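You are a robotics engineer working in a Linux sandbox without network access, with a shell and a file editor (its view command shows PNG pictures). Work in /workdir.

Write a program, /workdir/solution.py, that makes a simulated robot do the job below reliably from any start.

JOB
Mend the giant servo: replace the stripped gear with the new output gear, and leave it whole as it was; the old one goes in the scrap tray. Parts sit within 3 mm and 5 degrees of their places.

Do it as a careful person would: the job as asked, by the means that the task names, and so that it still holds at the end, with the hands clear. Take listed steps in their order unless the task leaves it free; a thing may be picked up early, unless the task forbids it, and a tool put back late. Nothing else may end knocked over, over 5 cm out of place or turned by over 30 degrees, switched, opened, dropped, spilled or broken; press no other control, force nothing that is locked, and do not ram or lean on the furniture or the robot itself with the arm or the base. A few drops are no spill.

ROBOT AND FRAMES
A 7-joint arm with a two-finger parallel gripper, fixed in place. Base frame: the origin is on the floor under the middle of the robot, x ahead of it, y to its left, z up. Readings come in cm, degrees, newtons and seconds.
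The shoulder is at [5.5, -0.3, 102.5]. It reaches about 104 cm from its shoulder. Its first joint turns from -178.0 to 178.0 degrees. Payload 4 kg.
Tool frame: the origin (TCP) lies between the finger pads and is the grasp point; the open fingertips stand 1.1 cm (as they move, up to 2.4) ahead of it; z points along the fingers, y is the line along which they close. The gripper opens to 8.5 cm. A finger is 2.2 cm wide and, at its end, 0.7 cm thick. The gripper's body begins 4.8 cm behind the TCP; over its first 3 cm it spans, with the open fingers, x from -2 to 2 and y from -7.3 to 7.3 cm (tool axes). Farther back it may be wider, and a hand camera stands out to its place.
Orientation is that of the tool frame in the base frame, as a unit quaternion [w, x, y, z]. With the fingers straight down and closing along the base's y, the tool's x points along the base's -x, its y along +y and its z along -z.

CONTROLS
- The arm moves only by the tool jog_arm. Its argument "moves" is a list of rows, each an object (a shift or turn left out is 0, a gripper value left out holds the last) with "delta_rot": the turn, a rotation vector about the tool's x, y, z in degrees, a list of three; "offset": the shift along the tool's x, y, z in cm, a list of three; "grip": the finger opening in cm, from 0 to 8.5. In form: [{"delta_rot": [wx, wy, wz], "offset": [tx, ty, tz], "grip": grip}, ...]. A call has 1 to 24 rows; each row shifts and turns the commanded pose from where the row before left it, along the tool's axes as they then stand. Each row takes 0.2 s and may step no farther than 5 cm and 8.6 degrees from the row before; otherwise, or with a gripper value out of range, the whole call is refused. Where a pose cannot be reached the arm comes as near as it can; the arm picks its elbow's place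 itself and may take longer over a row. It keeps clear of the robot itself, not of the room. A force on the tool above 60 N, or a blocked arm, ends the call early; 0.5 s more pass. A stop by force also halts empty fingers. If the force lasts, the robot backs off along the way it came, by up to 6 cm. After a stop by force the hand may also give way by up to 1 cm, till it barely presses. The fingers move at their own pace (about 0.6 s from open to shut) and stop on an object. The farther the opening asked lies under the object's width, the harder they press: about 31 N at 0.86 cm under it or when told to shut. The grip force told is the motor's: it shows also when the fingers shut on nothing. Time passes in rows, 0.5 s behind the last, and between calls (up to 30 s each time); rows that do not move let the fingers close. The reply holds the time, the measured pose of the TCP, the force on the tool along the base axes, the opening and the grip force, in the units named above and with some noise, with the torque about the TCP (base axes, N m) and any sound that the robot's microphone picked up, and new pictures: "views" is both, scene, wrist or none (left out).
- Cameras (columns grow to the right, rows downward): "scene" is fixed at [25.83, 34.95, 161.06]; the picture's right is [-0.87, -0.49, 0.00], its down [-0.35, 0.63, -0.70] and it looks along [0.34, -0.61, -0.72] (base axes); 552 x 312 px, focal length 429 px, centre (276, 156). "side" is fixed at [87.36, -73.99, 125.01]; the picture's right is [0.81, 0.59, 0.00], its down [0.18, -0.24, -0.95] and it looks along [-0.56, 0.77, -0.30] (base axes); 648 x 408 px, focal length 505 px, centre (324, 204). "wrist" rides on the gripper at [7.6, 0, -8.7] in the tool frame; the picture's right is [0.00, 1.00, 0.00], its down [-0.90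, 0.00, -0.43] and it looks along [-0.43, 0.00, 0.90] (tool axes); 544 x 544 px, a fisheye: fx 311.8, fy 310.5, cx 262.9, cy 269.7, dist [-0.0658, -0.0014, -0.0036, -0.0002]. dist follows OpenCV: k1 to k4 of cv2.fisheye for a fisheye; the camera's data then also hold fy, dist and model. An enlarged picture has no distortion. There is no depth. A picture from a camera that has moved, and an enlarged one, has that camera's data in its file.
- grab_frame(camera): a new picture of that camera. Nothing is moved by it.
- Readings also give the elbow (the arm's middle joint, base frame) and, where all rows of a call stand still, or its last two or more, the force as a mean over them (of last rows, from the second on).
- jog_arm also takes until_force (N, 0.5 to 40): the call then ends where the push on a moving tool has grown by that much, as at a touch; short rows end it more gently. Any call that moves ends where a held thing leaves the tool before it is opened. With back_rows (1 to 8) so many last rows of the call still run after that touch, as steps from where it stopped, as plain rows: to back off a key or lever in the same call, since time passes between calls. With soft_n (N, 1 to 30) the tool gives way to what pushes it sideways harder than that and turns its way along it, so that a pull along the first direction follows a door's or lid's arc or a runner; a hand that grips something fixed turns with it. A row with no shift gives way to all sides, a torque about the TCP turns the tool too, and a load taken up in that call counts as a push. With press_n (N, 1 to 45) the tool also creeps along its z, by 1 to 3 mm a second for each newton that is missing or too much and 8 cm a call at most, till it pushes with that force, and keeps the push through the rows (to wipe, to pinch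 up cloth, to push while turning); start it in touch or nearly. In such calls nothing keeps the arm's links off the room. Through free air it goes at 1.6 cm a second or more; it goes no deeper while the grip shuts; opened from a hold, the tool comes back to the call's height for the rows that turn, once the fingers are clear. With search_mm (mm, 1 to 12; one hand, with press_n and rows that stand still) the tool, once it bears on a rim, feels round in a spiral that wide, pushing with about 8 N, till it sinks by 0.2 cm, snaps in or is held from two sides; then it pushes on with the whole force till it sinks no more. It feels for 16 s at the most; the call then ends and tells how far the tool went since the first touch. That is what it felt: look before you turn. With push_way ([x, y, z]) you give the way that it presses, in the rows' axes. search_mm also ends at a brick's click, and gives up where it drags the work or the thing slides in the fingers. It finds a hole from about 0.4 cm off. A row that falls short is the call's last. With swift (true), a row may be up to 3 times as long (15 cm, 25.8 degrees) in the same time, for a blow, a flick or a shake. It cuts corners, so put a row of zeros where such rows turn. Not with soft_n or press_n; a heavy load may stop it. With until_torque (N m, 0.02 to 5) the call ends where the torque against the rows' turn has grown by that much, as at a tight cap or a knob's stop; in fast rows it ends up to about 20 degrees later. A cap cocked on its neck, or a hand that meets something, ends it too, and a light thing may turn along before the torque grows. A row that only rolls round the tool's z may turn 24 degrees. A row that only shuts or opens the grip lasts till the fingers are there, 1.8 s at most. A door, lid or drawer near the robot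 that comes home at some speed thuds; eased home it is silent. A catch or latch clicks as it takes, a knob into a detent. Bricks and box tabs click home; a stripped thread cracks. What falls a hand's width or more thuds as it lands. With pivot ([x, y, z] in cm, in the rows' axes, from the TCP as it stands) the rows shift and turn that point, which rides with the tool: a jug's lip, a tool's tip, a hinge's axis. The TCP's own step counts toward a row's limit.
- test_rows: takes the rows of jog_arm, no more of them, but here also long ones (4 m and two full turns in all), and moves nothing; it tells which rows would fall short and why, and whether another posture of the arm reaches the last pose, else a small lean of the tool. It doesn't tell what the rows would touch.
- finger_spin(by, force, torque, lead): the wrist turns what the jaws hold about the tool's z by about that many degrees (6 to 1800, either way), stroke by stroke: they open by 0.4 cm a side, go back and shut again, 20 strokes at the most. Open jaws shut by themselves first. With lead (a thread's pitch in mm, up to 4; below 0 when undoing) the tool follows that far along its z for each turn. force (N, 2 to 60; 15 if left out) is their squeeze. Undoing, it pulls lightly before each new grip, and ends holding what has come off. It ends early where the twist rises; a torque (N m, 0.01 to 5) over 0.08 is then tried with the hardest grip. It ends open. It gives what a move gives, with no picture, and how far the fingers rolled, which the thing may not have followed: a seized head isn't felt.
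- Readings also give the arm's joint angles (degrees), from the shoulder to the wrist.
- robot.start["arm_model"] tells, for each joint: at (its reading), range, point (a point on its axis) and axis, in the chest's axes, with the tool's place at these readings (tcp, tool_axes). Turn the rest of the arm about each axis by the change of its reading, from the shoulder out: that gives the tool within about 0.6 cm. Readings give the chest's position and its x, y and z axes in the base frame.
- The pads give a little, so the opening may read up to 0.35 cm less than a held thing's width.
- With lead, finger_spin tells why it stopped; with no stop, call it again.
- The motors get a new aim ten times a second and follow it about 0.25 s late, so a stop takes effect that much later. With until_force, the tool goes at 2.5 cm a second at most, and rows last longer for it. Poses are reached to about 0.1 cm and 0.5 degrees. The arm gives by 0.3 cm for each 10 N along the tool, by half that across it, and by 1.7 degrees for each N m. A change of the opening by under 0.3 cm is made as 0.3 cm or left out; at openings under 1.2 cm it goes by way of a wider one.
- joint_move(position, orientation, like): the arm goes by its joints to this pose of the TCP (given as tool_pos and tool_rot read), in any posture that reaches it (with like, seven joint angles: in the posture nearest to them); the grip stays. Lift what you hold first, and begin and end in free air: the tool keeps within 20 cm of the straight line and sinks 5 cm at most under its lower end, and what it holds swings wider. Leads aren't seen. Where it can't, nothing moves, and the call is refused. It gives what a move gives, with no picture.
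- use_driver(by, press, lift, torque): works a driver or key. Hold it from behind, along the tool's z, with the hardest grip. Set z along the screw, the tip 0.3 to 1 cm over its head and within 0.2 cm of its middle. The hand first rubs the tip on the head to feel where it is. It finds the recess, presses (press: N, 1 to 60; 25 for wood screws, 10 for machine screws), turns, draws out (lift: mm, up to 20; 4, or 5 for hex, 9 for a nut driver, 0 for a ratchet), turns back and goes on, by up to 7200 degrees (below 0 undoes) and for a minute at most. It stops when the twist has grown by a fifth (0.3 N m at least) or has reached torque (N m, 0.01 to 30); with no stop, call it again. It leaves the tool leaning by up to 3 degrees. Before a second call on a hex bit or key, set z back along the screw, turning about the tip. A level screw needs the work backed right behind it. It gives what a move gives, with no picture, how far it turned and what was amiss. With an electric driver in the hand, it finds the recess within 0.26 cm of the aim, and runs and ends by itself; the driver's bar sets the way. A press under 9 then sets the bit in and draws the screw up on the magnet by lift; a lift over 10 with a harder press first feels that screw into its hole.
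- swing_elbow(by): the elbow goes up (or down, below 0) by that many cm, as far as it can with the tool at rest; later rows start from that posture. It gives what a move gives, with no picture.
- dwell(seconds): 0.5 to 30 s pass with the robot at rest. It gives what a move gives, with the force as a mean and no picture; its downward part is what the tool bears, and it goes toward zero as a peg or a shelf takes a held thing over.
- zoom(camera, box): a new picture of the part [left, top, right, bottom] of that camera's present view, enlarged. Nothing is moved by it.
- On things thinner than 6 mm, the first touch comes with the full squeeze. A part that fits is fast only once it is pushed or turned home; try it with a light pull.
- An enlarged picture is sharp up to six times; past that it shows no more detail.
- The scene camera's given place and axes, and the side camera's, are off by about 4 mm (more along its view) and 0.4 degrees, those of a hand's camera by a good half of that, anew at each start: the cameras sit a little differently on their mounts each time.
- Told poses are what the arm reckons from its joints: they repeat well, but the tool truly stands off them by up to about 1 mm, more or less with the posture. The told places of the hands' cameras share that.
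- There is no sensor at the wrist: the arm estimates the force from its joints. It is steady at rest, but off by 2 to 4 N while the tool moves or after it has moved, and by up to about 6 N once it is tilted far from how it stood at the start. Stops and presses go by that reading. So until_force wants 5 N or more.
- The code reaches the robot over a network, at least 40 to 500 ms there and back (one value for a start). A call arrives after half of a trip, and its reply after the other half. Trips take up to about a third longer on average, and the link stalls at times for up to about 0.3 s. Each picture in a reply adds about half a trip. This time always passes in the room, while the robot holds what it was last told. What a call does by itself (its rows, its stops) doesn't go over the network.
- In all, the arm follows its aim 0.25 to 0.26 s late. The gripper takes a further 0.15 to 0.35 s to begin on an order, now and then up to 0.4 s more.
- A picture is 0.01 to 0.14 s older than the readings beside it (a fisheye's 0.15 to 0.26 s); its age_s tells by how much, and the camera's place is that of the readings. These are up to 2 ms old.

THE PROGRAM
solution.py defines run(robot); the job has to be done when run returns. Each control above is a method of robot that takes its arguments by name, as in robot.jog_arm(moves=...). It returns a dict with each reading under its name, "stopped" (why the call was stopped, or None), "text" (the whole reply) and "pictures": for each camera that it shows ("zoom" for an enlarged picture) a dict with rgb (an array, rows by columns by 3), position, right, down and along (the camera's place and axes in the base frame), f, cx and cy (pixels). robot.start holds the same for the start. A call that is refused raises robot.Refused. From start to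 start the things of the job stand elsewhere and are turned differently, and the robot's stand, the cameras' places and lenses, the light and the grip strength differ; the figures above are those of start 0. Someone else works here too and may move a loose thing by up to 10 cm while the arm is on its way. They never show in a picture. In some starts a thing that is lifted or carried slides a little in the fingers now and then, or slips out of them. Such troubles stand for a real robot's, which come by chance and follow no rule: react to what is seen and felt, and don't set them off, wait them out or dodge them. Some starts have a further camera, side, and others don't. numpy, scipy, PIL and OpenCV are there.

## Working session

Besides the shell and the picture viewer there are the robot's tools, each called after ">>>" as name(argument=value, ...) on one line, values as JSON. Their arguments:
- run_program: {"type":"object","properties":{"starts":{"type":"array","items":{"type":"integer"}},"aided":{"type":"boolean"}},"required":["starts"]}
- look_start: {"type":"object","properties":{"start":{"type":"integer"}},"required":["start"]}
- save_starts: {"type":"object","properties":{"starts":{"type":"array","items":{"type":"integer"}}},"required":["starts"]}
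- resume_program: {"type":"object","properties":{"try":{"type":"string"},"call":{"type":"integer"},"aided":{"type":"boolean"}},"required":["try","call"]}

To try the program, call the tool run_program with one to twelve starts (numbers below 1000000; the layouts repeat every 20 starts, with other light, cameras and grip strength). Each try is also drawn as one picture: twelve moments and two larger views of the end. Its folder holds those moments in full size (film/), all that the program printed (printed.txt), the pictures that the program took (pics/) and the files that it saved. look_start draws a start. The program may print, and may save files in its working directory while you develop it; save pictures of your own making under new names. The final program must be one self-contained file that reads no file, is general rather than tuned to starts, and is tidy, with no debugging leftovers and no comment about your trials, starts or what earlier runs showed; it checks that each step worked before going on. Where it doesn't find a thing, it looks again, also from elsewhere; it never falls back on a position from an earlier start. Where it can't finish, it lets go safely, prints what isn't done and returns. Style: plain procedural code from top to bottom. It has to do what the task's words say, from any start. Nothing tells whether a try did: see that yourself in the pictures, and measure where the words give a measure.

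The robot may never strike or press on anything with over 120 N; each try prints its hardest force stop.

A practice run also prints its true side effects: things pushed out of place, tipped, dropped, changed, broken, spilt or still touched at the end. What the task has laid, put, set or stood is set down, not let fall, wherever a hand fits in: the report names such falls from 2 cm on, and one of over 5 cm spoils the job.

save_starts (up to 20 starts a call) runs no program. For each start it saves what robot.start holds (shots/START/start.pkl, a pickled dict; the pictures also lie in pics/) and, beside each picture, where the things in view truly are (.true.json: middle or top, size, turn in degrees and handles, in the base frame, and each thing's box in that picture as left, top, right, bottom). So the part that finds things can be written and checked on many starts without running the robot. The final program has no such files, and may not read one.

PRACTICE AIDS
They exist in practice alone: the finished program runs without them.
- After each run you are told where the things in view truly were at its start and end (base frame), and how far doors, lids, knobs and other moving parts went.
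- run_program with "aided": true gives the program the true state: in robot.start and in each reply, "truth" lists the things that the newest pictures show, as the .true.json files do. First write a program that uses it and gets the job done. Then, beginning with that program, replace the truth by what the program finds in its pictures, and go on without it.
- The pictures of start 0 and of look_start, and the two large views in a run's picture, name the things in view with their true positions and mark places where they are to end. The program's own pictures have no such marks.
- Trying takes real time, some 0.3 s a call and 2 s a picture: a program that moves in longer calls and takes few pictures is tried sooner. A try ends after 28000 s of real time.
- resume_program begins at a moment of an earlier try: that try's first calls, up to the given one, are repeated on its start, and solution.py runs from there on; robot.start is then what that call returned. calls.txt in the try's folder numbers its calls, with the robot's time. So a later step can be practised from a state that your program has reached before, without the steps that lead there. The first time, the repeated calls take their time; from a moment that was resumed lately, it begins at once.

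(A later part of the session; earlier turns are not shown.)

```bash
cd /workdir && wc -l src/*.py && cat src/00_head.py src/10_geometry.py src/20_shapes.py
```

```text
   11 src/00_head.py
  135 src/10_geometry.py
  135 src/20_shapes.py
  126 src/30_fit.py
  165 src/40_search.py
  116 src/50_motion.py
  195 src/60_looking.py
  189 src/70_planning.py
  156 src/80_handling.py
  121 src/90_job.py
 1349 total
"""Mend the giant servo: take off its arm and cover, scrap the stripped gear, fit the new one and close it again.

Lengths are in cm and angles in degrees. A pose is a 4 x 4 matrix, in the base frame unless said otherwise.
"""
from itertools import product

import cv2
import numpy as np
from numpy.linalg import inv, norm
from scipy.optimize import least_squares
from scipy.spatial.transform import Rotation
# ---------------------------------------------------------------- geometry

UP = np.array([0.0, 0.0, 1.0])


def pose(p=(0, 0, 0), R=np.eye(3)):
    X = np.eye(4)
    X[:3, :3], X[:3, 3] = R, p
    return X


def turn(axis, degrees):
    """Rotation about "x", "y", "z" or a unit vector."""
    if isinstance(axis, str):
        axis = np.eye(3)["xyz".index(axis)]
    return cv2.Rodrigues(np.radians(degrees) * np.asarray(axis, float))[0]


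def twist(v):
    """Pose from a shift in cm and a rotation vector in degrees."""
    return pose(v[:3], cv2.Rodrigues(np.radians(v[3:6]))[0])


def rotvec(R):
    return Rotation.from_matrix(R).as_rotvec(degrees=True)


def apply(X, P):
    return np.asarray(P, float) @ X[:3, :3].T + X[:3, 3]


def unit(v):
    return v / (norm(v, axis=-1, keepdims=True) + 1e-12)


def wrap(degrees):
    return (degrees + 180) % 360 - 180


def heading(v):
    return np.degrees(np.arctan2(v[1], v[0]))


def between(a, b):
    return np.degrees(np.arccos(np.clip(unit(a) @ unit(b), -1, 1)))


def tilt_of(X):
    return between(X[:3, 2], UP)


def apart(X, Y):
    """The distance and the angle between two poses."""
    return norm(X[:3, 3] - Y[:3, 3]), norm(rotvec(X[:3, :3].T @ Y[:3, :3]))


def raised(X, height):
    return pose(height * UP) @ X


def backed(T, distance):
    return T @ pose([0, 0, -distance])


def levelled(X):
    return pose(X[:3, 3], turn("z", heading(X[:3, 0])))


def ramp(x, low, high):
    return np.clip((x - low) / (high - low), 0, 1)


def box(x, y, z):
    """A solid is a row per face (outward normal, offset) and a list of corners."""
    faces = [[-1, 0, 0, -x[0]], [1, 0, 0, x[1]], [0, -1, 0, -y[0]], [0, 1, 0, y[1]], [0, 0, -1, -z[0]], [0, 0, 1, z[1]]]
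    return np.array(faces, float), np.array([[a, b, c] for a in x for b in y for c in z], float)


def cylinder(x, y, radius, z):
    a = np.arange(16) * np.pi / 8
    faces = [[c, s, 0, c * x + s * y + radius * 0.985] for c, s in zip(np.cos(a), np.sin(a))]
    corners = [[x + radius * c, y + radius * s, h] for c, s in zip(np.cos(a), np.sin(a)) for h in z]
    return np.array(faces + [[0, 0, -1, -z[0]], [0, 0, 1, z[1]]]), np.array(corners)


def placed(solids, X):
    out = []
    for faces, corners in solids:
        normals = faces[:, :3] @ X[:3, :3].T
        out.append((np.c_[normals, faces[:, 3] + normals @ X[:3, 3]], apply(X, corners)))
    return out


def in_sight(P, eye, solids):
    """Which of the points no solid hides from the eye."""
    seen = np.ones(len(P), bool)
    for faces, _ in solids:
        rate = (eye - P) @ faces[:, :3].T
        room = faces[:, 3] - 0.03 - P @ faces[:, :3].T
        t = room / np.where(np.abs(rate) < 1e-9, 1e-9, rate)
        enter = np.where(rate <= -1e-9, t, 0).max(1)
        leave = np.where(rate > -1e-9, t, 1).min(1)
        seen &= enter >= leave
    return seen


def clearance(P, solids):
    """About how far the nearest of the points stays outside the solids."""
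    return min((P @ faces[:, :3].T - faces[:, 3]).max(1).min() for faces, _ in solids)


def line(a, b, step):
    """Edge samples: a row per point (place, direction)."""
    a, b = np.array(a, float), np.array(b, float)
    n = max(1, int(round(norm(b - a) / step)))
    return np.c_[a + np.outer((np.arange(n) + 0.5) / n, b - a), np.tile(unit(b - a), (n, 1))]


def outline(corners, z, step):
    return np.vstack([line([*a, z], [*b, z], step) for a, b in zip(corners, np.roll(corners, -1, 0))])


def oblong(x, y, z, step):
    return outline([[x[0], y[0]], [x[1], y[0]], [x[1], y[1]], [x[0], y[1]]], z, step)


def ring(x, y, radius, z, n):
    a = np.arange(n) * 2 * np.pi / n
    return np.c_[x + radius * np.cos(a), y + radius * np.sin(a), np.full(n, z), -np.sin(a), np.cos(a), np.zeros(n)]


def patch(x, y, z, n=(5, 3, 1)):
    """A grid of points in a block."""
    axes = [np.linspace(np.min(r), np.max(r), k) if np.ndim(r) else [r] for r, k in zip((x, y, z), n)]
    return np.stack(np.meshgrid(*axes), -1).reshape(-1, 3).astype(float)
# ---------------------------------------------------------------- the things of the job
# The servo's frame lies on the bench under the middle of the cover, x toward the output shaft.
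# A loose part's frame lies in the middle of its underside, x along its length.

SHAFT, SHAFT_TOP, COVER_TOP, BAR_TOP, TRAY_FLOOR = 1.6, 8.95, 8.05, 9.4, 0.4

BASE = dict(
    edges=np.vstack([oblong((-6.165, 6.165), (-7.57, 3.965), 0.53, 0.45), oblong((-5.8, 5.8), (-7.31, -3.7), 0.6, 0.4),
                     *[ring(x, y, 0.425, 0.8, 14) for x in (-5.3, 5.3) for y in (-2.7, 3.1)],
                     oblong((-2.58, 2.58), (-2.69, 2.69), 2.12, 0.35), oblong((-4.31, 4.31), (-1.5, 1.5), 4.47, 0.35),
                     oblong((-3.38, 3.38), (-1.7, 1.7), 4.9, 0.35), ring(SHAFT, 0, 0.22, SHAFT_TOP, 12)]),
    solids=[box((-6.2, 6.2), (-7.6, 4), (-3, 0.55)), box((-3.4, 3.4), (-1.7, 1.7), (0.5, 4.9)),
            box((-2.58, 2.58), (-2.69, 2.69), (0.5, 2.12)), box((-4.31, 4.31), (-1.5, 1.5), (4, 4.47)),
            box((-3.1, 1.1), (-1.2, 1.2), (4.9, 6.3)), box((-2.4, 0.3), (-0.5, 0.5), (4.9, 7.4)),
            cylinder(SHAFT, 0, 0.3, (4.9, SHAFT_TOP))])

COVER = dict(
    edges=np.vstack([*[oblong((-3.39, 3.39), (-1.695, 1.695), z, step) for z, step in ((3.05, 0.2), (0, 0.3))],
                     *[line((x, y, 0), (x, y, 3.05), 0.3) for x in (-3.39, 3.39) for y in (-1.695, 1.695)]]),
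    solids=[box((-3.39, 3.39), (-1.695, 1.695), (0, 3.05))])
LETTER_STEMS = (-2.757, -2.41, -2.19, -2.035, -1.715, -1.25, -1.033, -0.873)
COVER_IN_DETAIL = dict(COVER, edges=np.vstack(
    [COVER["edges"], ring(SHAFT, 0, 0.395, 3.05, 30), oblong((-3.2, 3.2), (-1.5, 1.5), 0, 0.3),
     *[line((x + side, -0.08, 3.05), (x + side, 0.17, 3.05), 0.08) for x in LETTER_STEMS for side in (-0.043, 0.043)]]))

BAR = [(2.8, 0.4), (2.4, 0.7), (-2.4, 0.7), (-2.8, 0.4), (-2.8, -0.4), (-2.4, -0.7), (2.4, -0.7), (2.8, -0.4)]
ARM = dict(
    edges=np.vstack([outline(BAR, 1.3, 0.14), outline(BAR, 0.9, 0.3), ring(0, 0, 0.8, 0, 20),
                     *[line((x, -0.35, 1.3), (x, 0.35, 1.3), 0.07) for x in (-2.8, 2.8)],
                     *[ring(x, 0, 0.128, z, 10) for x in (-2.4, -1.9, -1.4, 1.4, 1.9, 2.4) for z in (0.9, 1.3)]]),
    solids=[box((-2.4, 2.4), (-0.7, 0.7), (0.9, 1.3)), box((-2.8, 2.8), (-0.4, 0.4), (0.9, 1.3)),
            cylinder(0, 0, 0.8, (0, 0.9))])

HUB = np.vstack([ring(0, 0, 0.66, 1.4, 48), ring(0, 0, 0.328, 1.4, 36), ring(0, 0, 0.7, 0.5, 16), ring(0, 0, 0.328, 0, 36)])
GEAR = dict(edges=np.vstack([HUB, ring(0, 0, 1.27, 0.5, 48), ring(0, 0, 1.27, 0, 48)]),
            solids=[cylinder(0, 0, 1.27, (0, 0.5)), cylinder(0, 0, 0.68, (0.5, 1.4))])
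TEETH = [turn("z", 10 * k + a)[:2, 0] * r for k in range(36)
         for r, a in ((1.206, -3.45), (1.325, -1.4), (1.325, 1.4), (1.206, 3.45))]
GEAR_IN_DETAIL = dict(GEAR, edges=np.vstack([HUB, outline(TEETH, 0.5, 1), outline(TEETH, 0, 1)]))

TRAY = dict(
    edges=np.vstack([oblong((-r, r), (-r, r), 1.95, 0.4) for r in (3.65, 3.95)]),
    solids=[box((-3.95, 3.95), (-3.95, 3.95), (0, TRAY_FLOOR)),
            *[box(*sides, (0, 1.95)) for wall in ((-3.95, -3.65), (3.65, 3.95))
              for sides in ((wall, (-3.95, 3.95)), ((-3.95, 3.95), wall))]])

# Points on the blue bar, the dark cover, the pale plate and the wood round it.
SERVO_MARKS = [patch((SHAFT - 0.3, SHAFT + 0.3), (-2.3, 2.3), BAR_TOP, (2, 7, 1)),
               patch((-2.9, 0), (-1.2, 1.2), COVER_TOP, (4, 2, 1)),
               oblong((-5.6, 5.6), (-7.0, 3.4), 0.6, 1.4)[:, :3],
               oblong((-7.0, 7.0), (-8.4, 4.8), 0.0, 1.6)[:, :3]]


def joined(pieces):
    """One shape out of (shape, pose) pairs."""
    return dict(edges=np.vstack([np.c_[apply(X, shape["edges"][:, :3]), shape["edges"][:, 3:] @ X[:3, :3].T]
                                 for shape, X in pieces]),
                solids=[solid for shape, X in pieces for solid in placed(shape["solids"], X)])


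def fingertips(gap):
    """How far the fingertips stand ahead of the TCP."""
    return np.sqrt(5.7 ** 2 - (gap / 2 - 0.5) ** 2) - 3.278


def hand_solids(gap):
    """Pads, fingers, links and body of the gripper in the tool's frame."""
    tip, g = fingertips(gap), gap / 2
    solids = [box((-3, 3), (-4, 4), (-16, -7))]
    for side in (-1, 1):
        for x, y, z in [(1.12, (g, g + 0.75), (tip - 3.8, tip)), (0.8, (g + 0.7, g + 1.5), (tip - 3.8, tip - 0.2)),
                        (1.4, (g + 0.2, g + 2.8), (-4.8, tip - 3.9)), (1.4, (g + 2, 5.2 + g / 2), (-4.8, -3.2)),
                        (2, (min(g, 2), 7.3), (-9, -4.8))]:
            solids.append(box((-x, x), sorted((side * y[0], side * y[1])), z))
    return solids


CAMERA_AND_WRIST = [box((3, 10.5), (-2, 2), (-14, -7.8)), cylinder(0, 0, 4.7, (-30, -10))]


def corners_of(solids):
    return np.vstack([corners for _, corners in solids])


def middle_of(shape):
    corners = corners_of(shape["solids"])
    return (corners.min(0) + corners.max(0)) / 2


def lying(shape, axis, tilt, headings):
    """Poses of a shape, tilted about one of its axes, on a level top with its middle over the origin."""
    turns = [turn("z", yaw) @ turn(axis, tilt) for yaw in headings]
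    return [pose([*-(R @ middle_of(shape))[:2], -(corners_of(shape["solids"]) @ R[2]).min()], R) for R in turns]


HALF_ROUND, FULL_ROUND = range(0, 180, 10), range(0, 360, 15)

# shape, detail: the rough and the detailed shape; lying: the ways it may lie; alike: other poses that look the same
# in the rough; period: the turn after which it looks the same in detail; tips, width: where the fingertips take it
# and how wide it is there; sides: other places to take it (height, spin, width); mouth: the height in it that first
# meets the servo when it is put on; sure: the share of its edges that leaves no doubt that it is seen.
ANY_GEAR = dict(
    shape=GEAR, detail=GEAR_IN_DETAIL, radius=1.4, period=10, tips=(0, 0.73), width=1.35, mouth=0,
    sides=[(0.25, spin, 2.55) for spin in range(0, 360, 5)],
    lying=[lying(GEAR, "y", tilt, FULL_ROUND if tilt % 180 else [0]) for tilt in (0, 16, 32, 58, 90, 122, 155, 180)],
    alike=[flip @ pose(R=turn("z", spin)) for flip in (pose(), pose([0, 0, 0.5], turn("x", 180))) for spin in (0, 2.5, 5, 7.5)])
THINGS = {
    "new gear": dict(ANY_GEAR, tint="brass", sure=0.72),
    "old gear": dict(ANY_GEAR, tint="dull", sure=0.6),
    "arm": dict(
        shape=ARM, detail=ARM, radius=2.9, period=180, tips=(-1.6, 0.38), width=1.4, mouth=0, tint="blue", sure=0.7,
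        sides=[(z, spin, width) for z, width in ((1.1, 5.6), (0.3, 1.6)) for spin in (90, 270)],
        lying=[lying(ARM, "x", 0, HALF_ROUND), lying(ARM, "x", 180, HALF_ROUND),
               lying(ARM, "x", 100, FULL_ROUND), lying(ARM, "y", 24, FULL_ROUND)],
        alike=[pose()]),
    "cover": dict(
        shape=COVER, detail=COVER_IN_DETAIL, radius=3.9, period=360, tips=(0, 1.0), width=3.4, mouth=2.1, tint="dark", sure=0.76,
        sides=[(1.5, spin, 6.8 if spin % 180 else 3.4) for spin in range(0, 360, 90)],
        lying=[lying(COVER, "x", 0, HALF_ROUND), lying(COVER, "y", 90, HALF_ROUND)],
        alike=[pose([0, 0, 1.525], turn("z", yaw) @ turn("x", roll)) @ pose([0, 0, -1.525])
               for yaw in (0, 180) for roll in (0, 90, 180, 270)]),
    "tray": dict(
        shape=TRAY, radius=5.5, period=90, tint="brass", sure=0.55, lying=[lying(TRAY, "x", 0, range(0, 90, 6))])}


def solids_of(name, X):
    return placed(THINGS[name]["shape"]["solids"], X)


def underside(name, X):
    return corners_of(solids_of(name, X))[:, 2].min()


def centre_of(name, X):
    return apply(X, middle_of(THINGS[name]["shape"]))
```

```bash
cd /workdir && cat src/30_fit.py src/40_search.py
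```

```text
# ---------------------------------------------------------------- pictures and edge fitting

def told_camera(pic):
    return pose(pic["position"], np.c_[pic["right"], pic["down"], pic["along"]])


def project(pic, Q):
    """Pixels of points given in the camera's frame."""
    x, y, z = Q[..., 0], Q[..., 1], Q[..., 2]
    if pic.get("model") == "fisheye":
        r = np.hypot(x, y) + 1e-9
        a = np.arctan2(r, z)
        s = a * np.polyval([*pic["dist"][::-1], 1], a * a) / r
    else:
        s = 1 / np.maximum(z, 0.01)
    return np.stack([pic["cx"] + pic["f"] * s * x, pic["cy"] + pic.get("fy", pic["f"]) * s * y], -1) - 0.5


def in_frame(pic, uv, margin=2):
    h, w = pic["rgb"].shape[:2]
    inside = (uv[..., 0] > margin) & (uv[..., 0] < w - 1 - margin) & (uv[..., 1] > margin) & (uv[..., 1] < h - 1 - margin)
    if pic.get("model") == "fisheye":
        inside &= np.hypot(uv[..., 0] - pic["cx"], uv[..., 1] - pic["cy"]) < 0.93 * pic["f"]
    return inside


def sample(image, uv):
    uv = uv.astype(np.float32)
    return cv2.remap(image, uv[..., 0], uv[..., 1], cv2.INTER_LINEAR, borderMode=cv2.BORDER_CONSTANT)


def slopes(pic, blur=1.0):
    """Brightness slopes of the three colours along the columns and the rows."""
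    if ("slopes", blur) not in pic:
        level = cv2.GaussianBlur(np.log(pic["rgb"].astype(np.float32) + 25), (0, 0), blur)
        pic["slopes", blur] = [cv2.Sobel(level, cv2.CV_32F, *d) * blur / 8 for d in ((1, 0), (0, 1))]
    return pic["slopes", blur]


def edges_in_view(pic, shape, M):
    """Pixels and normals of the shape's edge samples, M being its pose in the camera's frame."""
    E = shape["edges"]
    Q = apply(M, E[:, :3])
    uv = project(pic, Q)
    along = project(pic, Q + 0.01 * E[:, 3:] @ M[:3, :3].T) - uv
    scale = pic["f"] / norm(Q, axis=1)
    seen = in_frame(pic, uv) & (norm(along, axis=1) > 0.002 * scale)
    seen &= in_sight(E[:, :3], inv(M)[:3, 3], shape["solids"]) & in_sight(Q, np.zeros(3), pic["blockers"])
    return seen, uv[seen], unit(along[seen]) @ [[0, 1], [-1, 0]], np.median(scale)


def match_edges(pic, shape, M, reach):
    """For each visible edge sample: the nearest clear edge in the picture, within reach (cm)."""
    seen, uv, normal, scale = edges_in_view(pic, shape, M)
    if not seen.any():
        return seen, uv, normal, np.zeros(0), np.zeros(0), scale
    width = max(2.0, reach * scale)
    steps = np.linspace(-width, width, 2 * int(min(width * 1.5, 25)) + 1)
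    gx, gy = (sample(g, uv[:, None] + steps[:, None] * normal[:, None]) for g in slopes(pic))
    nx, ny = normal[:, 0, None, None], normal[:, 1, None, None]
    across = norm(gx * nx + gy * ny, axis=2)
    clear = np.maximum(across - norm(gx * ny - gy * nx, axis=2) - 0.008, 0)
    strength = (clear / (clear + 0.04))[:, 1:-1]
    left, mid, right = across[:, :-2], across[:, 1:-1], across[:, 2:]
    merit = strength * ((mid >= left) & (mid > right)) * np.exp(-(steps[1:-1] / width) ** 2 * 1.5)
    i, k = np.arange(len(uv)), merit.argmax(1)
    shift = 0.5 * (right - left)[i, k] / np.maximum((2 * mid - left - right)[i, k], 1e-6)
    offset = steps[1:-1][k] + np.clip(shift, -0.5, 0.5) * (steps[1] - steps[0])
    return seen, uv + offset[:, None] * normal, normal, offset, strength[i, k] * (merit[i, k] > 0), scale


def fit_edges(pics, shape, place, spread, reaches):
    """Fit the numbers x so that the shape, at place(x) in each camera's frame, lies on the pictures' edges.

    spread tells how far each number may stray from 0. Returns x, and how many edge samples were found of how many."""
    x, spread = np.zeros(len(spread)), np.array(spread, float)
    for reach in reaches:
        found = [match_edges(pic, shape, M, reach) for pic, M in zip(pics, place(x))]

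        def misses(x):
            return np.concatenate([((project(pic, apply(M, shape["edges"][f[0], :3])) - f[1]) * f[2]).sum(1)
                                   for pic, M, f in zip(pics, place(x), found)])
        strength = np.concatenate([f[4] for f in found])
        if len(strength) < 12:
            return x, 0.0, len(shape["edges"])
        slack = np.concatenate([np.full(len(f[4]), max(0.6, 0.25 * reach * f[5])) for f in found])
        miss = misses(x)
        J = np.stack([(misses(x + 0.01 * e) - miss) / 0.01 for e in np.eye(len(x))], 1)
        step = np.zeros(len(x))
        for _ in range(4):
            w = strength / (slack ** 2 + (miss + J @ step) ** 2) / 4
            step = -np.linalg.solve(J.T @ (J * w[:, None]) + np.diag(spread ** -2), J.T @ (w * miss) + x / spread ** 2)
        x = x + step
    found = [match_edges(pic, shape, M, 0.03) for pic, M in zip(pics, place(x))]
    hits = np.concatenate([ramp(f[4], 0.05, 0.35) * (np.abs(f[3]) < max(1.0, 0.015 * f[5])) for f in found])
    return x, hits.sum(), max(len(hits), 0.15 * len(shape["edges"]))


def likeliest(pic, shape, guesses, reach, count):
    """The few guessed poses at which most of the shape's edges have an edge of the picture close by."""
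    if len(guesses) <= count:
        return guesses
    thin, scores = dict(shape, edges=shape["edges"][::1 + len(shape["edges"]) // 150]), []
    for X in guesses:
        _, _, _, offset, strength, scale = match_edges(pic, thin, inv(pic["camera"]) @ X, reach)
        hits = strength * np.exp(-(offset / max(1.5, 0.6 * reach * scale)) ** 2)
        scores.append(hits.sum() / max(len(hits), 0.15 * len(thin["edges"])))
    return [guesses[i] for i in np.argsort(scores)[::-1][:count]]


def settle(pic, shape, guesses, spread, reach):
    """Fit each guess to the picture's edges. Returns the different outcomes (pose, share found), the best first."""
    to_camera, fits, outcomes = inv(pic["camera"]), [], []
    for X in guesses:
        x, hits, count = fit_edges([pic], shape, lambda x: [to_camera @ X @ twist(x)], spread, np.geomspace(reach, 0.04, 6))
        fits.append((hits - 0.3 * count, X @ twist(x), hits / count))
    for _, X, share in sorted(fits, key=lambda fit: -fit[0]):
        if all(norm(X[:3, 3] - Y[:3, 3]) > 0.25 or between(X[:3, 2], Y[:3, 2]) > 8 for Y, _ in outcomes):
            outcomes.append((X, share))
    return outcomes


def around(X, **steps):
    """Poses near X: each keyword (x, y, z, rx, ry, rz) lists shifts or turns in X's own frame."""
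    axes = [steps.get(name, [0]) for name in ("x", "y", "z", "rx", "ry", "rz")]
    return [X @ twist(np.array(v, float)) for v in product(*axes)]
# ---------------------------------------------------------------- searching pictures

def pixels(pic, P):
    """Pixels of points of the room, and which of them the picture shows."""
    Q = apply(inv(pic["camera"]), P.reshape(-1, 3))
    uv = project(pic, Q)
    shown = in_frame(pic, uv) & (Q[:, 2] > 0)
    return uv.reshape(*P.shape[:-1], 2), shown.reshape(P.shape[:-1])


def level_grid(centre, half, step):
    """A square grid of points at the height of its centre; rows run along y."""
    span = np.arange(-half, half + step / 2, step)
    return np.stack([*np.meshgrid(span, span), np.zeros((len(span),) * 2)], -1) + centre


def log_colours(pic):
    return np.log(cv2.GaussianBlur(pic["rgb"], (0, 0), 0.8).astype(np.float32) + 8)


def search_servo(pic, bench):
    """Likeliest pose of the closed servo, by its blue bar, dark cover and pale plate on the wood, and a score."""
    level = log_colours(pic)
    grid = level_grid([30, 0, bench + BAR_TOP], 85, 0.4)
    uv, shown = pixels(pic, grid)
    blue = sample(level[..., 2] - level[..., 0], uv)
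    standout = (cv2.GaussianBlur(blue, (0, 0), 1) - cv2.GaussianBlur(blue, (0, 0), 7)) * shown
    bars = grid.reshape(-1, 3)[np.argsort(-standout, axis=None)[:900]]
    best = 0.0, None
    for yaw in range(0, 360, 6):
        R = turn("z", yaw)
        origins = bars - R @ [SHAFT, 0, BAR_TOP]
        bar, cover, plate, wood = (sample(level, pixels(pic, origins[:, None] + marks @ R.T)[0]) for marks in SERVO_MARKS)
        white = np.median(plate, axis=1, keepdims=True)
        bar, cover, plate, wood = (c - white for c in (bar, cover, plate, wood))
        score = (ramp(bar[..., 2] - bar[..., 0], 0.2, 0.7).mean(1)
                 * (ramp(-cover[..., 1], 0.2, 0.6) * ramp(-np.ptp(cover, axis=2), -0.5, -0.25)).mean(1)
                 * (ramp(plate[..., 1], -0.9, -0.4) * ramp(-np.ptp(plate, axis=2), -0.35, -0.15)).mean(1) ** 2
                 * ramp(wood[..., 0] - wood[..., 2], 0.15, 0.4).mean(1) ** 2)
        if score.max() > best[0]:
            best = score.max(), pose(origins[score.argmax()], R)
    return best[1], best[0]


def wood_colour(pic, servo):
    uv, shown = pixels(pic, apply(servo, oblong((-7.5, 7.5), (-9, 5.3), 0, 0.5)[None, :, :3]))
    return np.median(sample(log_colours(pic), uv)[shown], axis=0)


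def top_view(pic, grid, tint):
    """How well each point of a level grid matches a colour (told against the bench's wood), and whether it is seen."""
    uv, shown = pixels(pic, grid)
    red, green, blue = np.moveaxis(sample(log_colours(pic), uv) - pic["wood"], 2, 0)
    warm, gold = red - green, green - blue
    olive = 0.75 * gold - warm
    match = dict(
        wood=ramp(-abs(olive), -0.11, -0.06) * ramp(-abs(gold), -0.2, -0.12) * ramp(green, -0.9, -0.6),
        brass=np.maximum(ramp(gold, 0.15, 0.4), ramp(green, 0.5, 0.7) * ramp(gold, -0.2, -0.1)) * ramp(warm, -0.45, -0.3),
        dull=ramp(olive, 0.03, 0.08) * ramp(-abs(gold), -0.4, -0.2) * ramp(-green, -0.5, -0.2),
        blue=ramp(-warm - gold, 0.9, 1.3),
        dark=np.maximum(ramp(-warm - gold, 0.2, 0.4) * ramp(-green, -0.5, -0.2), 0.55 * ramp(-green, 0.4, 0.7))
        * ramp(warm + gold, -1.2, -0.9))[tint]
    shown[shown] = in_sight(apply(inv(pic["camera"]), grid[shown]), np.zeros(3), pic["blockers"])
    return (match * shown).astype(np.float32), shown


def shadow(solids, eye, grid):
    """The cells of a level grid that the solids hide from the eye."""
    origin, step = grid[0, 0], grid[0, 1, 0] - grid[0, 0, 0]
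    mask = np.zeros(grid.shape[:2], np.float32)
    for _, corners in solids:
        cast = eye + (corners - eye) * ((origin[2] - eye[2]) / np.minimum(corners[:, 2:] - eye[2], -0.5))
        cv2.fillConvexPoly(mask, cv2.convexHull((16 * (cast - origin)[:, :2] / step).astype(np.int32)), 1, shift=4)
    return mask


def likely_places(pic, name, grid, odds):
    """Places of a grid on the bench, the likeliest first, that show a patch of the thing's colour and size."""
    shape, step = THINGS[name]["shape"], grid[0, 1, 0] - grid[0, 0, 0]
    match, _ = top_view(pic, grid + middle_of(shape)[2] * UP, THINGS[name]["tint"])
    size = np.sqrt(np.prod(np.ptp(corners_of(shape["solids"]), axis=0)[:2])) / step
    spot = cv2.GaussianBlur(match, (0, 0), 0.3 * size) - cv2.GaussianBlur(match, (0, 0), 0.9 * size)
    peaks = (spot == cv2.dilate(spot, np.ones((int(size), int(size))))) & (spot * odds > 0.015)
    return grid[peaks][np.argsort(-(spot * odds)[peaks])]


def spins(name, X):
    """X and, for a gear, the same with its teeth in between."""
    return [X @ A for A in THINGS[name]["alike"] if A[2, 2] > 0.9 and A[0, 0] > 0.9]


def refine(pic, name, guesses, spread, reach):
    """Poses of a thing, from guesses by way of its rough and its detailed shape, each with the share of its edges found."""
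    thing = THINGS[name]
    tips = np.linspace(-35, 35, 7) / thing["radius"]
    rough = settle(pic, thing["shape"], guesses, spread, reach)
    guesses = [Y for X, share in rough[:3] if share >= 0.6 * rough[0][1]
               for Y in likeliest(pic, thing["shape"], around(X, rx=tips, ry=tips), 0.15, 3)]
    rough = settle(pic, thing["shape"], guesses, spread, 0.15)
    guesses = [X @ A for X, share in rough[:2] if share >= 0.6 * rough[0][1] for A in thing["alike"]]
    return [settle(pic, thing["detail"], around(X, rx=[-2, 0, 2], ry=[-2, 0, 2]), spread, 0.08)[0]
            for X, _ in settle(pic, thing["detail"], guesses, spread, 0.12)[:2]]


def filled(pic, name, X):
    """How much of a thing's outline shows its colour."""
    thing = THINGS[name]
    window = level_grid(centre_of(name, X), 2 * thing["radius"], thing["radius"] / 16)
    match, shown = top_view(pic, window, thing["tint"])
    mask = shadow(solids_of(name, X), pic["camera"][:3, 3], window)
    return (match * mask).sum() / max((shown * mask).sum(), 0.5 * mask.sum(), 1)


def silhouettes(pic, name, near, leeway):
    """For each way that a thing may lie on the level of near: its poses whose outline best covers the thing's colour."""
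    thing, eye = THINGS[name], pic["camera"][:3, 3]
    shape, step = thing["shape"], thing["radius"] / 16
    lift = [0, 0, middle_of(shape)[2]]
    for margin in (int(leeway / step), 8):
        window = level_grid(near + lift, 28 * step, step)
        match, shown = top_view(pic, level_grid(near + lift, (28 + margin) * step, step), thing["tint"])
        evidence, found = match - np.float32(0.5) * shown, []
        for way, poses in enumerate(thing["lying"]):
            for X in poses:
                mask = shadow(solids_of(name, pose(near) @ X), eye, window)
                _, score, _, (i, j) = cv2.minMaxLoc(cv2.matchTemplate(evidence, mask, cv2.TM_CCORR))
                found.append((score, way, pose(near + step * np.array([i - margin, j - margin, 0])) @ X))
        found.sort(key=lambda f: -f[0])
        near = np.r_[centre_of(name, found[0][2])[:2], near[2]]
    least = max(0.7 * found[0][0], 0)
    return [[X for score, w, X in found if w == way and score > least] for way in range(len(thing["lying"]))]


def credit(pic, name, X, share):
    """A fit's share, lessened where the thing would float, be sunk in its support or be of another colour."""
    gap = clearance(corners_of(solids_of(name, X)), pic["supports"])
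    return share - 0.2 * ramp(abs(gap), 0.3, 0.8) - 0.5 * ramp(-filled(pic, name, X), -0.6, -0.3)


def recognise(pic, name, X, leeway):
    """Pose of a thing that lies, any way up, about on the level of X and within leeway of it; and how sure that is."""
    thing, foot = THINGS[name], np.r_[centre_of(name, X)[:2], underside(name, X)]
    if name == "tray":
        # Its edges are rounded, so it goes by its colour alone.
        poses = silhouettes(pic, name, foot, leeway)[0]
        return (poses[0], filled(pic, name, poses[0]) ** 2) if poses else (X, 0.0)
    fits = settle(pic, thing["detail"], spins(name, X), [0.3, 0.3, 0.3, 3, 3, 3], 0.2)[:1]
    if credit(pic, name, *fits[0]) < thing["sure"] + 0.05:
        reach = 0.1 + thing["radius"] / 16
        guesses = [Y for poses in silhouettes(pic, name, foot, leeway) for Y in likeliest(pic, thing["shape"], poses, reach, 3)]
        fits += refine(pic, name, guesses, [0.4, 0.4, 0.4, 6, 6, 6], reach) if guesses else []
    return max([(Y, credit(pic, name, Y, share)) for Y, share in fits], key=lambda fit: fit[1])


def in_fingers(pic, name, X, tool):
    """Pose of a held thing that may have slid or swung between the pads since it was at X, and the share found."""
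    thing, spread = THINGS[name], [0.3, 0.3, 0.3, 4, 4, 4]
    near = settle(pic, thing["detail"], spins(name, X), spread, 0.15)[0]
    if near[1] > 0.72:
        return near
    pads = tool @ pose([0, 0, 2])
    slides = around(pads, x=np.arange(-1.25, 1.3, 0.25), z=np.arange(-0.75, 1.3, 0.25), ry=range(-24, 25, 6))
    guesses = likeliest(pic, thing["shape"], [S @ inv(pads) @ X for S in slides], 0.15, 12)
    far = max(refine(pic, name, guesses, spread, 0.2), key=lambda fit: fit[1])
    return far if far[1] > near[1] + 0.03 else near
```

```bash
cd /workdir && cat src/50_motion.py src/60_looking.py
```

```text
# ---------------------------------------------------------------- moving the arm

DOWN = np.diag([1.0, -1.0, -1.0])
STILL = {"offset": [0, 0, 0]}
TRAVEL_HEIGHT, HOVER = 14.5, 4.5


def tool_pose(job):
    w, x, y, z = job["reading"]["tool_rot"]
    return pose(job["reading"]["tool_pos"], Rotation.from_quat([x, y, z, w]).as_matrix())


def bearing(job, point):
    return heading(point - job["shoulder"])


def posture(job, T):
    """What a pose asks of the arm with its elbow up: its stretch, and the roll, bend and turn of its wrist."""
    upper, fore, hand = job["links"]
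    wrist = backed(T, hand)[:3, 3] - job["shoulder"]
    stretch, side = norm(wrist), unit(np.cross(UP, wrist))
    sag = np.arccos(np.clip((stretch ** 2 + fore ** 2 - upper ** 2) / (2 * stretch * fore), -1, 1))
    forearm = turn(side, np.degrees(sag)) @ wrist
    hinge = np.cross(forearm, T[:3, 2])
    return stretch, between(hinge, side), between(forearm, T[:3, 2]), heading([-hinge @ T[:3, 1], hinge @ T[:3, 0]])


def within_reach(job, T):
    stretch, roll, bend, _ = posture(job, T)
    return 30 < stretch < sum(job["links"][:2]) - 1.2 and roll < 100 and 20 < bend < 113


def aimed(job, point, R, distance=0.0):
    """The tool pointing at a point from a distance, turned as R but leaning outward as far as reach demands."""
    axis = unit(np.cross(point - job["shoulder"], UP))
    for lean in range(0, 60, 2):
        T = backed(pose(point, turn(axis, lean) @ R), distance)
        if within_reach(job, T):
            return T
    return backed(pose(point, R), distance)


def lose(job):
    """Note that the held thing has left the fingers, and where."""
    job["lost"].add(job["held"])
    job["at"][job["held"]] = tool_pose(job) @ job["in_hand"]
    job["held"] = None


def jog(job, rows, **options):
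    """Run rows, note what they did to the held thing, and tell whether they ran to their end."""
    for first in range(0, len(rows), 24):
        reply = job["reading"] = job["robot"].jog_arm(moves=rows[first:first + 24], **options)
        job["clicked"] |= any(line.startswith("heard") and ("snap" in line or "click" in line)
                              for line in reply["text"].splitlines())
        if job["held"] and reply["finger_gap"] < 0.5 * job["width"]:
            lose(job)
            return False
        if reply["stopped"]:
            return False
    return True


def path(job, T, step):
    """Poses along the straight way to T, turning the way round that keeps the last joint in its range."""
    P = tool_pose(job)
    joint = job["reading"]["joint angles"][6]
    swing = wrap(heading(T[:3, 1]) - heading(P[:3, 1]))
    needed = (wrap(bearing(job, T[:3, 3]) - bearing(job, P[:3, 3]))
              + posture(job, T)[3] - joint - wrap(posture(job, P)[3] - joint))
    swing += 360 * round((needed - swing) / 360)
    tilt = np.r_[0, 0, 0, rotvec((turn("z", swing) @ P[:3, :3]).T @ T[:3, :3])]
    shift = T[:3, 3] - P[:3, 3]
    n = int(max(1, np.ceil(norm(shift) / step), np.ceil((abs(swing) + norm(tilt)) / 7)))
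    return [pose(P[:3, 3] + k * shift, turn("z", k * swing) @ P[:3, :3]) @ twist(k * tilt) for k in np.linspace(0, 1, n + 1)]


def follow(job, poses, **options):
    """Go from the first pose, where the tool is, through the others, and come to rest."""
    rows = []
    for A, B in zip(poses, poses[1:]):
        n = int(np.max(apart(A, B) / np.array([4.5, 8]))) + 1
        spin = np.r_[0, 0, 0, rotvec(A[:3, :3].T @ B[:3, :3]) / n]
        rows += [{"offset": ((B - A)[:3, 3] @ (A @ twist(i * spin))[:3, :3] / n).tolist(), "delta_rot": spin[3:].tolist()}
                 for i in range(n)]
    return jog(job, rows + [STILL] * 2, **options)


def move(job, T, step=4.0, **options):
    return follow(job, path(job, T, step), **options)


def touch(job, T):
    """Go slowly toward a pose and tell whether something was met on the way."""
    return not move(job, T, 0.22, until_force=6)


def set_fingers(job, opening):
    opening = float(min(opening, 8.5))
    if abs(job["reading"]["finger_gap"] - opening) > 0.15:
        jog(job, [{"grip": opening}, STILL])


def travel(job, T, opening=None):
    """Go to a pose over the things on the bench, with the fingers set on the way, and tell whether it was reached."""
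    P = tool_pose(job)
    if norm((T - P)[:2, 3]) > 1.5 or apart(P, T)[1] > 12:
        way = path(job, T, 2.5 if job["held"] else 4.0)
        levels = carrying_levels(job, way) if job["held"] else [max(X[2, 3], job["bench"] + TRAVEL_HEIGHT) for X in way]
        if not follow(job, [P] + [aimed(job, np.r_[X[:2, 3], z], X[:3, :3]) for X, z in zip(way, levels)]):
            return False
    if opening is not None:
        set_fingers(job, opening)
    if np.any(apart(tool_pose(job), T) > np.array([0.3, 2])) and not move(job, T, 0.5, until_force=12):
        return False
    return np.all(apart(tool_pose(job), T) < np.array([1.5, 5]))
# ---------------------------------------------------------------- looking with the hand's camera

PAD_GIVE = 0.2


def servo_shape(job, omit=None):
    """The servo with the parts that are on it, in its own frame."""
    return joined([(BASE, pose())] + [(THINGS[name]["shape"], job["seats"][name]) for name in sorted(job["mounted"] - {omit})])


def camera_at(job, T):
    return T @ job["mount"] @ job["camera_fix"]


def look(job, point=None, half=0.0, at=None):
    """A picture of what lies within half of a point, or the whole view, for measuring the thing named by at."""
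    tool = tool_pose(job)
    if point is None:
        pic = dict(job["robot"].grab_frame(camera="wrist")["pictures"]["wrist"])
    else:
        Q = apply(inv(camera_at(job, tool)), point)
        size = np.array(job["lens"]["rgb"].shape[1::-1])
        r = np.clip(1.1 * job["lens"]["f"] * np.arctan(half / norm(Q)), 40, size.min() / 2)
        centre = np.clip(project(job["lens"], Q), r, size - r)
        frame = [int(v) for v in (*(centre - r), *(centre + r))]
        pic = dict(job["robot"].zoom(camera="wrist", box=frame)["pictures"]["zoom"])
    solids = placed(hand_solids(job["reading"]["finger_gap"] - PAD_GIVE), tool)
    if job["held"] not in (None, at):
        solids += solids_of(job["held"], tool @ job["in_hand"])
    if at != "servo":
        solids += placed(servo_shape(job, at)["solids"], job["servo"])
        pic["supports"] = surroundings(job, at)["solids"] + [box((-200, 200), (-200, 200), (0, job["bench"]))]
    pic["camera"], pic["wood"] = told_camera(pic) @ job["camera_fix"], job["wood"]
    pic["blockers"] = placed(solids, inv(pic["camera"]))
    return pic


def survey(job):
    """Take the whole view, and note where it shows bare bench and where it shows anything else."""
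    pic = look(job)
    wood, shown = top_view(pic, job["grid"], "wood")
    job["clutter"][shown] = wood[shown] < 0.5
    job["once_bare"] |= ~job["clutter"]
    return pic


def in_tray(job, point):
    return "tray" in job["at"] and np.abs(apply(inv(job["at"]["tray"]), point)[:2]).max() < 3.2


def level_at(job, point):
    """The spot under a point on the bench, on the servo's plate or in the tray."""
    x, y, _ = apply(inv(job["servo"]), point)
    height = 0.6 if abs(x) < 6.2 and -7.6 < y < 4 else TRAY_FLOOR if in_tray(job, point) else 0
    return np.r_[point[:2], job["bench"] + height]


def examine(job, name, X, leeway=2.5):
    """Look closely for a thing that should be at X. Notes and returns its pose, or notes it as lost.

    A doubtful sighting counts only if it is where the thing was known to be or was glimpsed from elsewhere."""
    thing = THINGS[name]
    pic = look(job, centre_of(name, X), thing["radius"] + leeway, name)
    Y, score = recognise(pic, name, X, leeway)
    earlier = [Z for which, Z, camera in job["glimpses"] if which == name and apart(camera, pic["camera"])[0] > 6]
    earlier += [job["at"][name]] if name in job["at"] and name not in job["lost"] else []
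    confirmed = any(norm(centre_of(name, Y) - centre_of(name, Z)) < 0.7 and between(Y[:3, 2], Z[:3, 2]) < 15 for Z in earlier)
    if score < thing["sure"] - 0.22 * confirmed:
        job["glimpses"] += [(name, Y, pic["camera"])] if score > thing["sure"] - 0.3 else []
        job["lost"].add(name)
        job["mounted"].discard(name)
        return None
    former = job["at"].get(name, Y)[:3, 0]
    job["at"][name] = max(around(Y, rz=range(0, 360, thing["period"])), key=lambda Z: Z[:3, 0] @ former)
    job["lost"].discard(name)
    job["glimpses"] = []
    return job["at"][name]


def overview(job, point, turned=0, distance=30):
    """A pose from which the hand's camera sees the bench round a point."""
    return aimed(job, point, turn("z", bearing(job, point) + turned) @ DOWN, distance)


def odds_of(job, name, near):
    """For each cell of the map, how likely a thing last seen near a point is to lie there."""
    odds = 1 / (1 + (norm((job["grid"] - near)[..., :2], axis=2) / 20) ** 2)
    if name in job["at"]:
        odds *= 0.4 + 0.6 * cv2.blur(job["once_bare"].astype(np.float32), (9, 9))
    for other in loose_things(job, name):
        odds *= 1 - 0.6 * footprint(job, solids_of(other, job["at"][other]))
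    return odds


def find(job, name):
    """Search for a thing: on the servo if it was last over it, and on the bench from all round."""
    last = job["at"].get(name, job["servo"])[:3, 3]
    near, on_servo = level_at(job, last), []
    views = [overview(job, near, 0, 28)]
    views += [overview(job, apply(job["servo"], [x, y, 0]), turned)
              for x, y, turned in ((-10, 2, 80), (10, 2, -80), (0, -10, 0), (0, 14, 0), (-22, 0, 0), (22, 0, 0))]
    if name in job["seats"] and name in job["at"] and norm((last - job["servo"][:3, 3])[:2]) < 7:
        on_servo = [job["servo"] @ job["seats"][name]]
        views.insert(0, overview(job, near, 0, 20))
    job["lost"].add(name)
    for view in views:
        travel(job, view, None if job["held"] else 8.5)
        places = likely_places(survey(job), name, job["grid"], odds_of(job, name, near))[:4]
        guesses = [pose(place if name == "tray" else level_at(job, place)) @ THINGS[name]["lying"][0][0] for place in places]
        for X in on_servo + guesses:
            if examine(job, name, X, 2.0) is not None:
                return
    raise RuntimeError(f"the {name} is nowhere to be seen")


def check_servo(job):
    """The servo's pose as the camera sees it from here, which cancels the arm's own small errors."""
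    pic = look(job, apply(job["servo"], [0, -1, 3]), 8, "servo")
    X, share = settle(pic, servo_shape(job), [job["servo"]], [0.15, 0.15, 0.1, 0.15, 0.15, 0.3], 0.2)[0]
    return X if share > 0.45 else job["servo"]


def check_grip(job):
    """Measure how the held thing sits in the fingers and tell whether it was seen there."""
    name, tool = job["held"], tool_pose(job)
    thing, X = THINGS[name], tool @ job["in_hand"]
    X, share = in_fingers(look(job, centre_of(name, X), thing["radius"] + 0.8, name), name, X, tool)
    if share < 0.4:
        return False
    H = inv(tool) @ X
    if name in ("arm", "cover") and abs(H[1, 1]) > 0.99:
        # Flat pads hold flat sides square, which the picture shows less surely than the top face.
        top = pose([0, 0, 2 * middle_of(thing["shape"])[2]])
        H = H @ top @ pose(R=turn("x", np.degrees(np.arctan(H[1, 2] / H[1, 1])))) @ inv(top)
    job["in_hand"] = H
    return True


def fit_servo(job, X):
    """A close picture of the closed servo, its pose there if it stands within a centimetre of X, and the share found."""
    pic, shape = look(job, apply(X, [0, -1, 4]), 8.5, "servo"), servo_shape(job)
    steps = np.arange(-1.2, 1.3, 0.3)
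    guesses = likeliest(pic, shape, around(X, x=steps, y=steps, z=[-0.6, 0, 0.6], rz=[-3, 0, 3]), 0.3, 6)
    return (pic, *settle(pic, shape, guesses, [0.4, 0.4, 0.6, 0.5, 0.5, 3], 0.3)[0])


def locate_servo(job):
    """Find the servo in the fixed cameras' pictures, or else by looking about, and then from above."""
    found = [search_servo(dict(pic, camera=told_camera(pic)), job["bench"]) for pic in job["robot"].start["pictures"].values()]
    places = [X[:3, 3] for X, score in sorted(found, key=lambda f: -f[1]) if score > 0.04]
    places += [np.r_[(job["shoulder"] + turn("z", a) @ [56, 0, 0])[:2], job["bench"]] for a in (0, -25, -50, 25, 50)]
    for place in places:
        travel(job, overview(job, place))
        pic = look(job, at="servo")
        X, score = search_servo(pic, job["bench"])
        if score > 0.15:
            _, X, share = fit_servo(job, X)
            if share > 0.45:
                job["servo"], job["wood"] = levelled(X), wood_colour(pic, X)
                job["grid"] = level_grid(np.r_[X[:2, 3], job["bench"]], 36, MAP_STEP)
                job["clutter"] = np.ones(job["grid"].shape[:2], bool)
                job["once_bare"] = ~job["clutter"]
                return
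    raise RuntimeError("the servo is nowhere to be seen")


def calibrate(job):
    """Fit the servo's pose and the camera's true seat on the hand to views from three sides and one touch."""
    centre = apply(job["servo"], [0, 0, 4])
    pics, seen = [], []
    for turned in (70, -70, 0):
        travel(job, overview(job, centre, turned, 15))
        pic, X, share = fit_servo(job, job["servo"])
        if share > 0.45:
            pics.append(pic)
            seen.append(inv(pic["camera"]) @ X)
    if len(pics) < 2:
        raise RuntimeError("the servo could not be measured")
    marks = patch((-4, 4), (-3, 3), (1, 9), (2, 2, 2))
    spread = np.array([0.4, 0.4, 0.4, 0.3, 0.3, 0.3, 2, 2, 2, 0.1, 0.1, 3])

    def misfit(x):
        views = [inv(pic["camera"] @ twist(x[:6])) @ job["servo"] @ twist(x[6:]) for pic in pics]
        return np.r_[np.ravel([apply(A, marks) - apply(B, marks) for A, B in zip(views, seen)]) / 0.1, x / spread]

    servo = levelled(job["servo"] @ twist(least_squares(misfit, np.zeros(12)).x[6:]))
    contact = pose(apply(servo, [-1.8, 0, COVER_TOP + fingertips(0)]), turn("z", bearing(job, centre)) @ DOWN)
    set_fingers(job, 0)
    if not (travel(job, raised(contact, 1.8)) and touch(job, raised(contact, -1.5))):
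        raise RuntimeError("the servo's cover was not felt where it was seen")
    job["servo"], spread[8] = raised(servo, tool_pose(job)[2, 3] - contact[2, 3]), 0.01
    move(job, raised(tool_pose(job), 4))
    x = least_squares(misfit, np.zeros(12)).x
    job["camera_fix"], job["servo"] = twist(x[:6]), levelled(job["servo"] @ twist(x[6:]))
    job["bench"] = job["grid"][..., 2] = job["servo"][2, 3]
```

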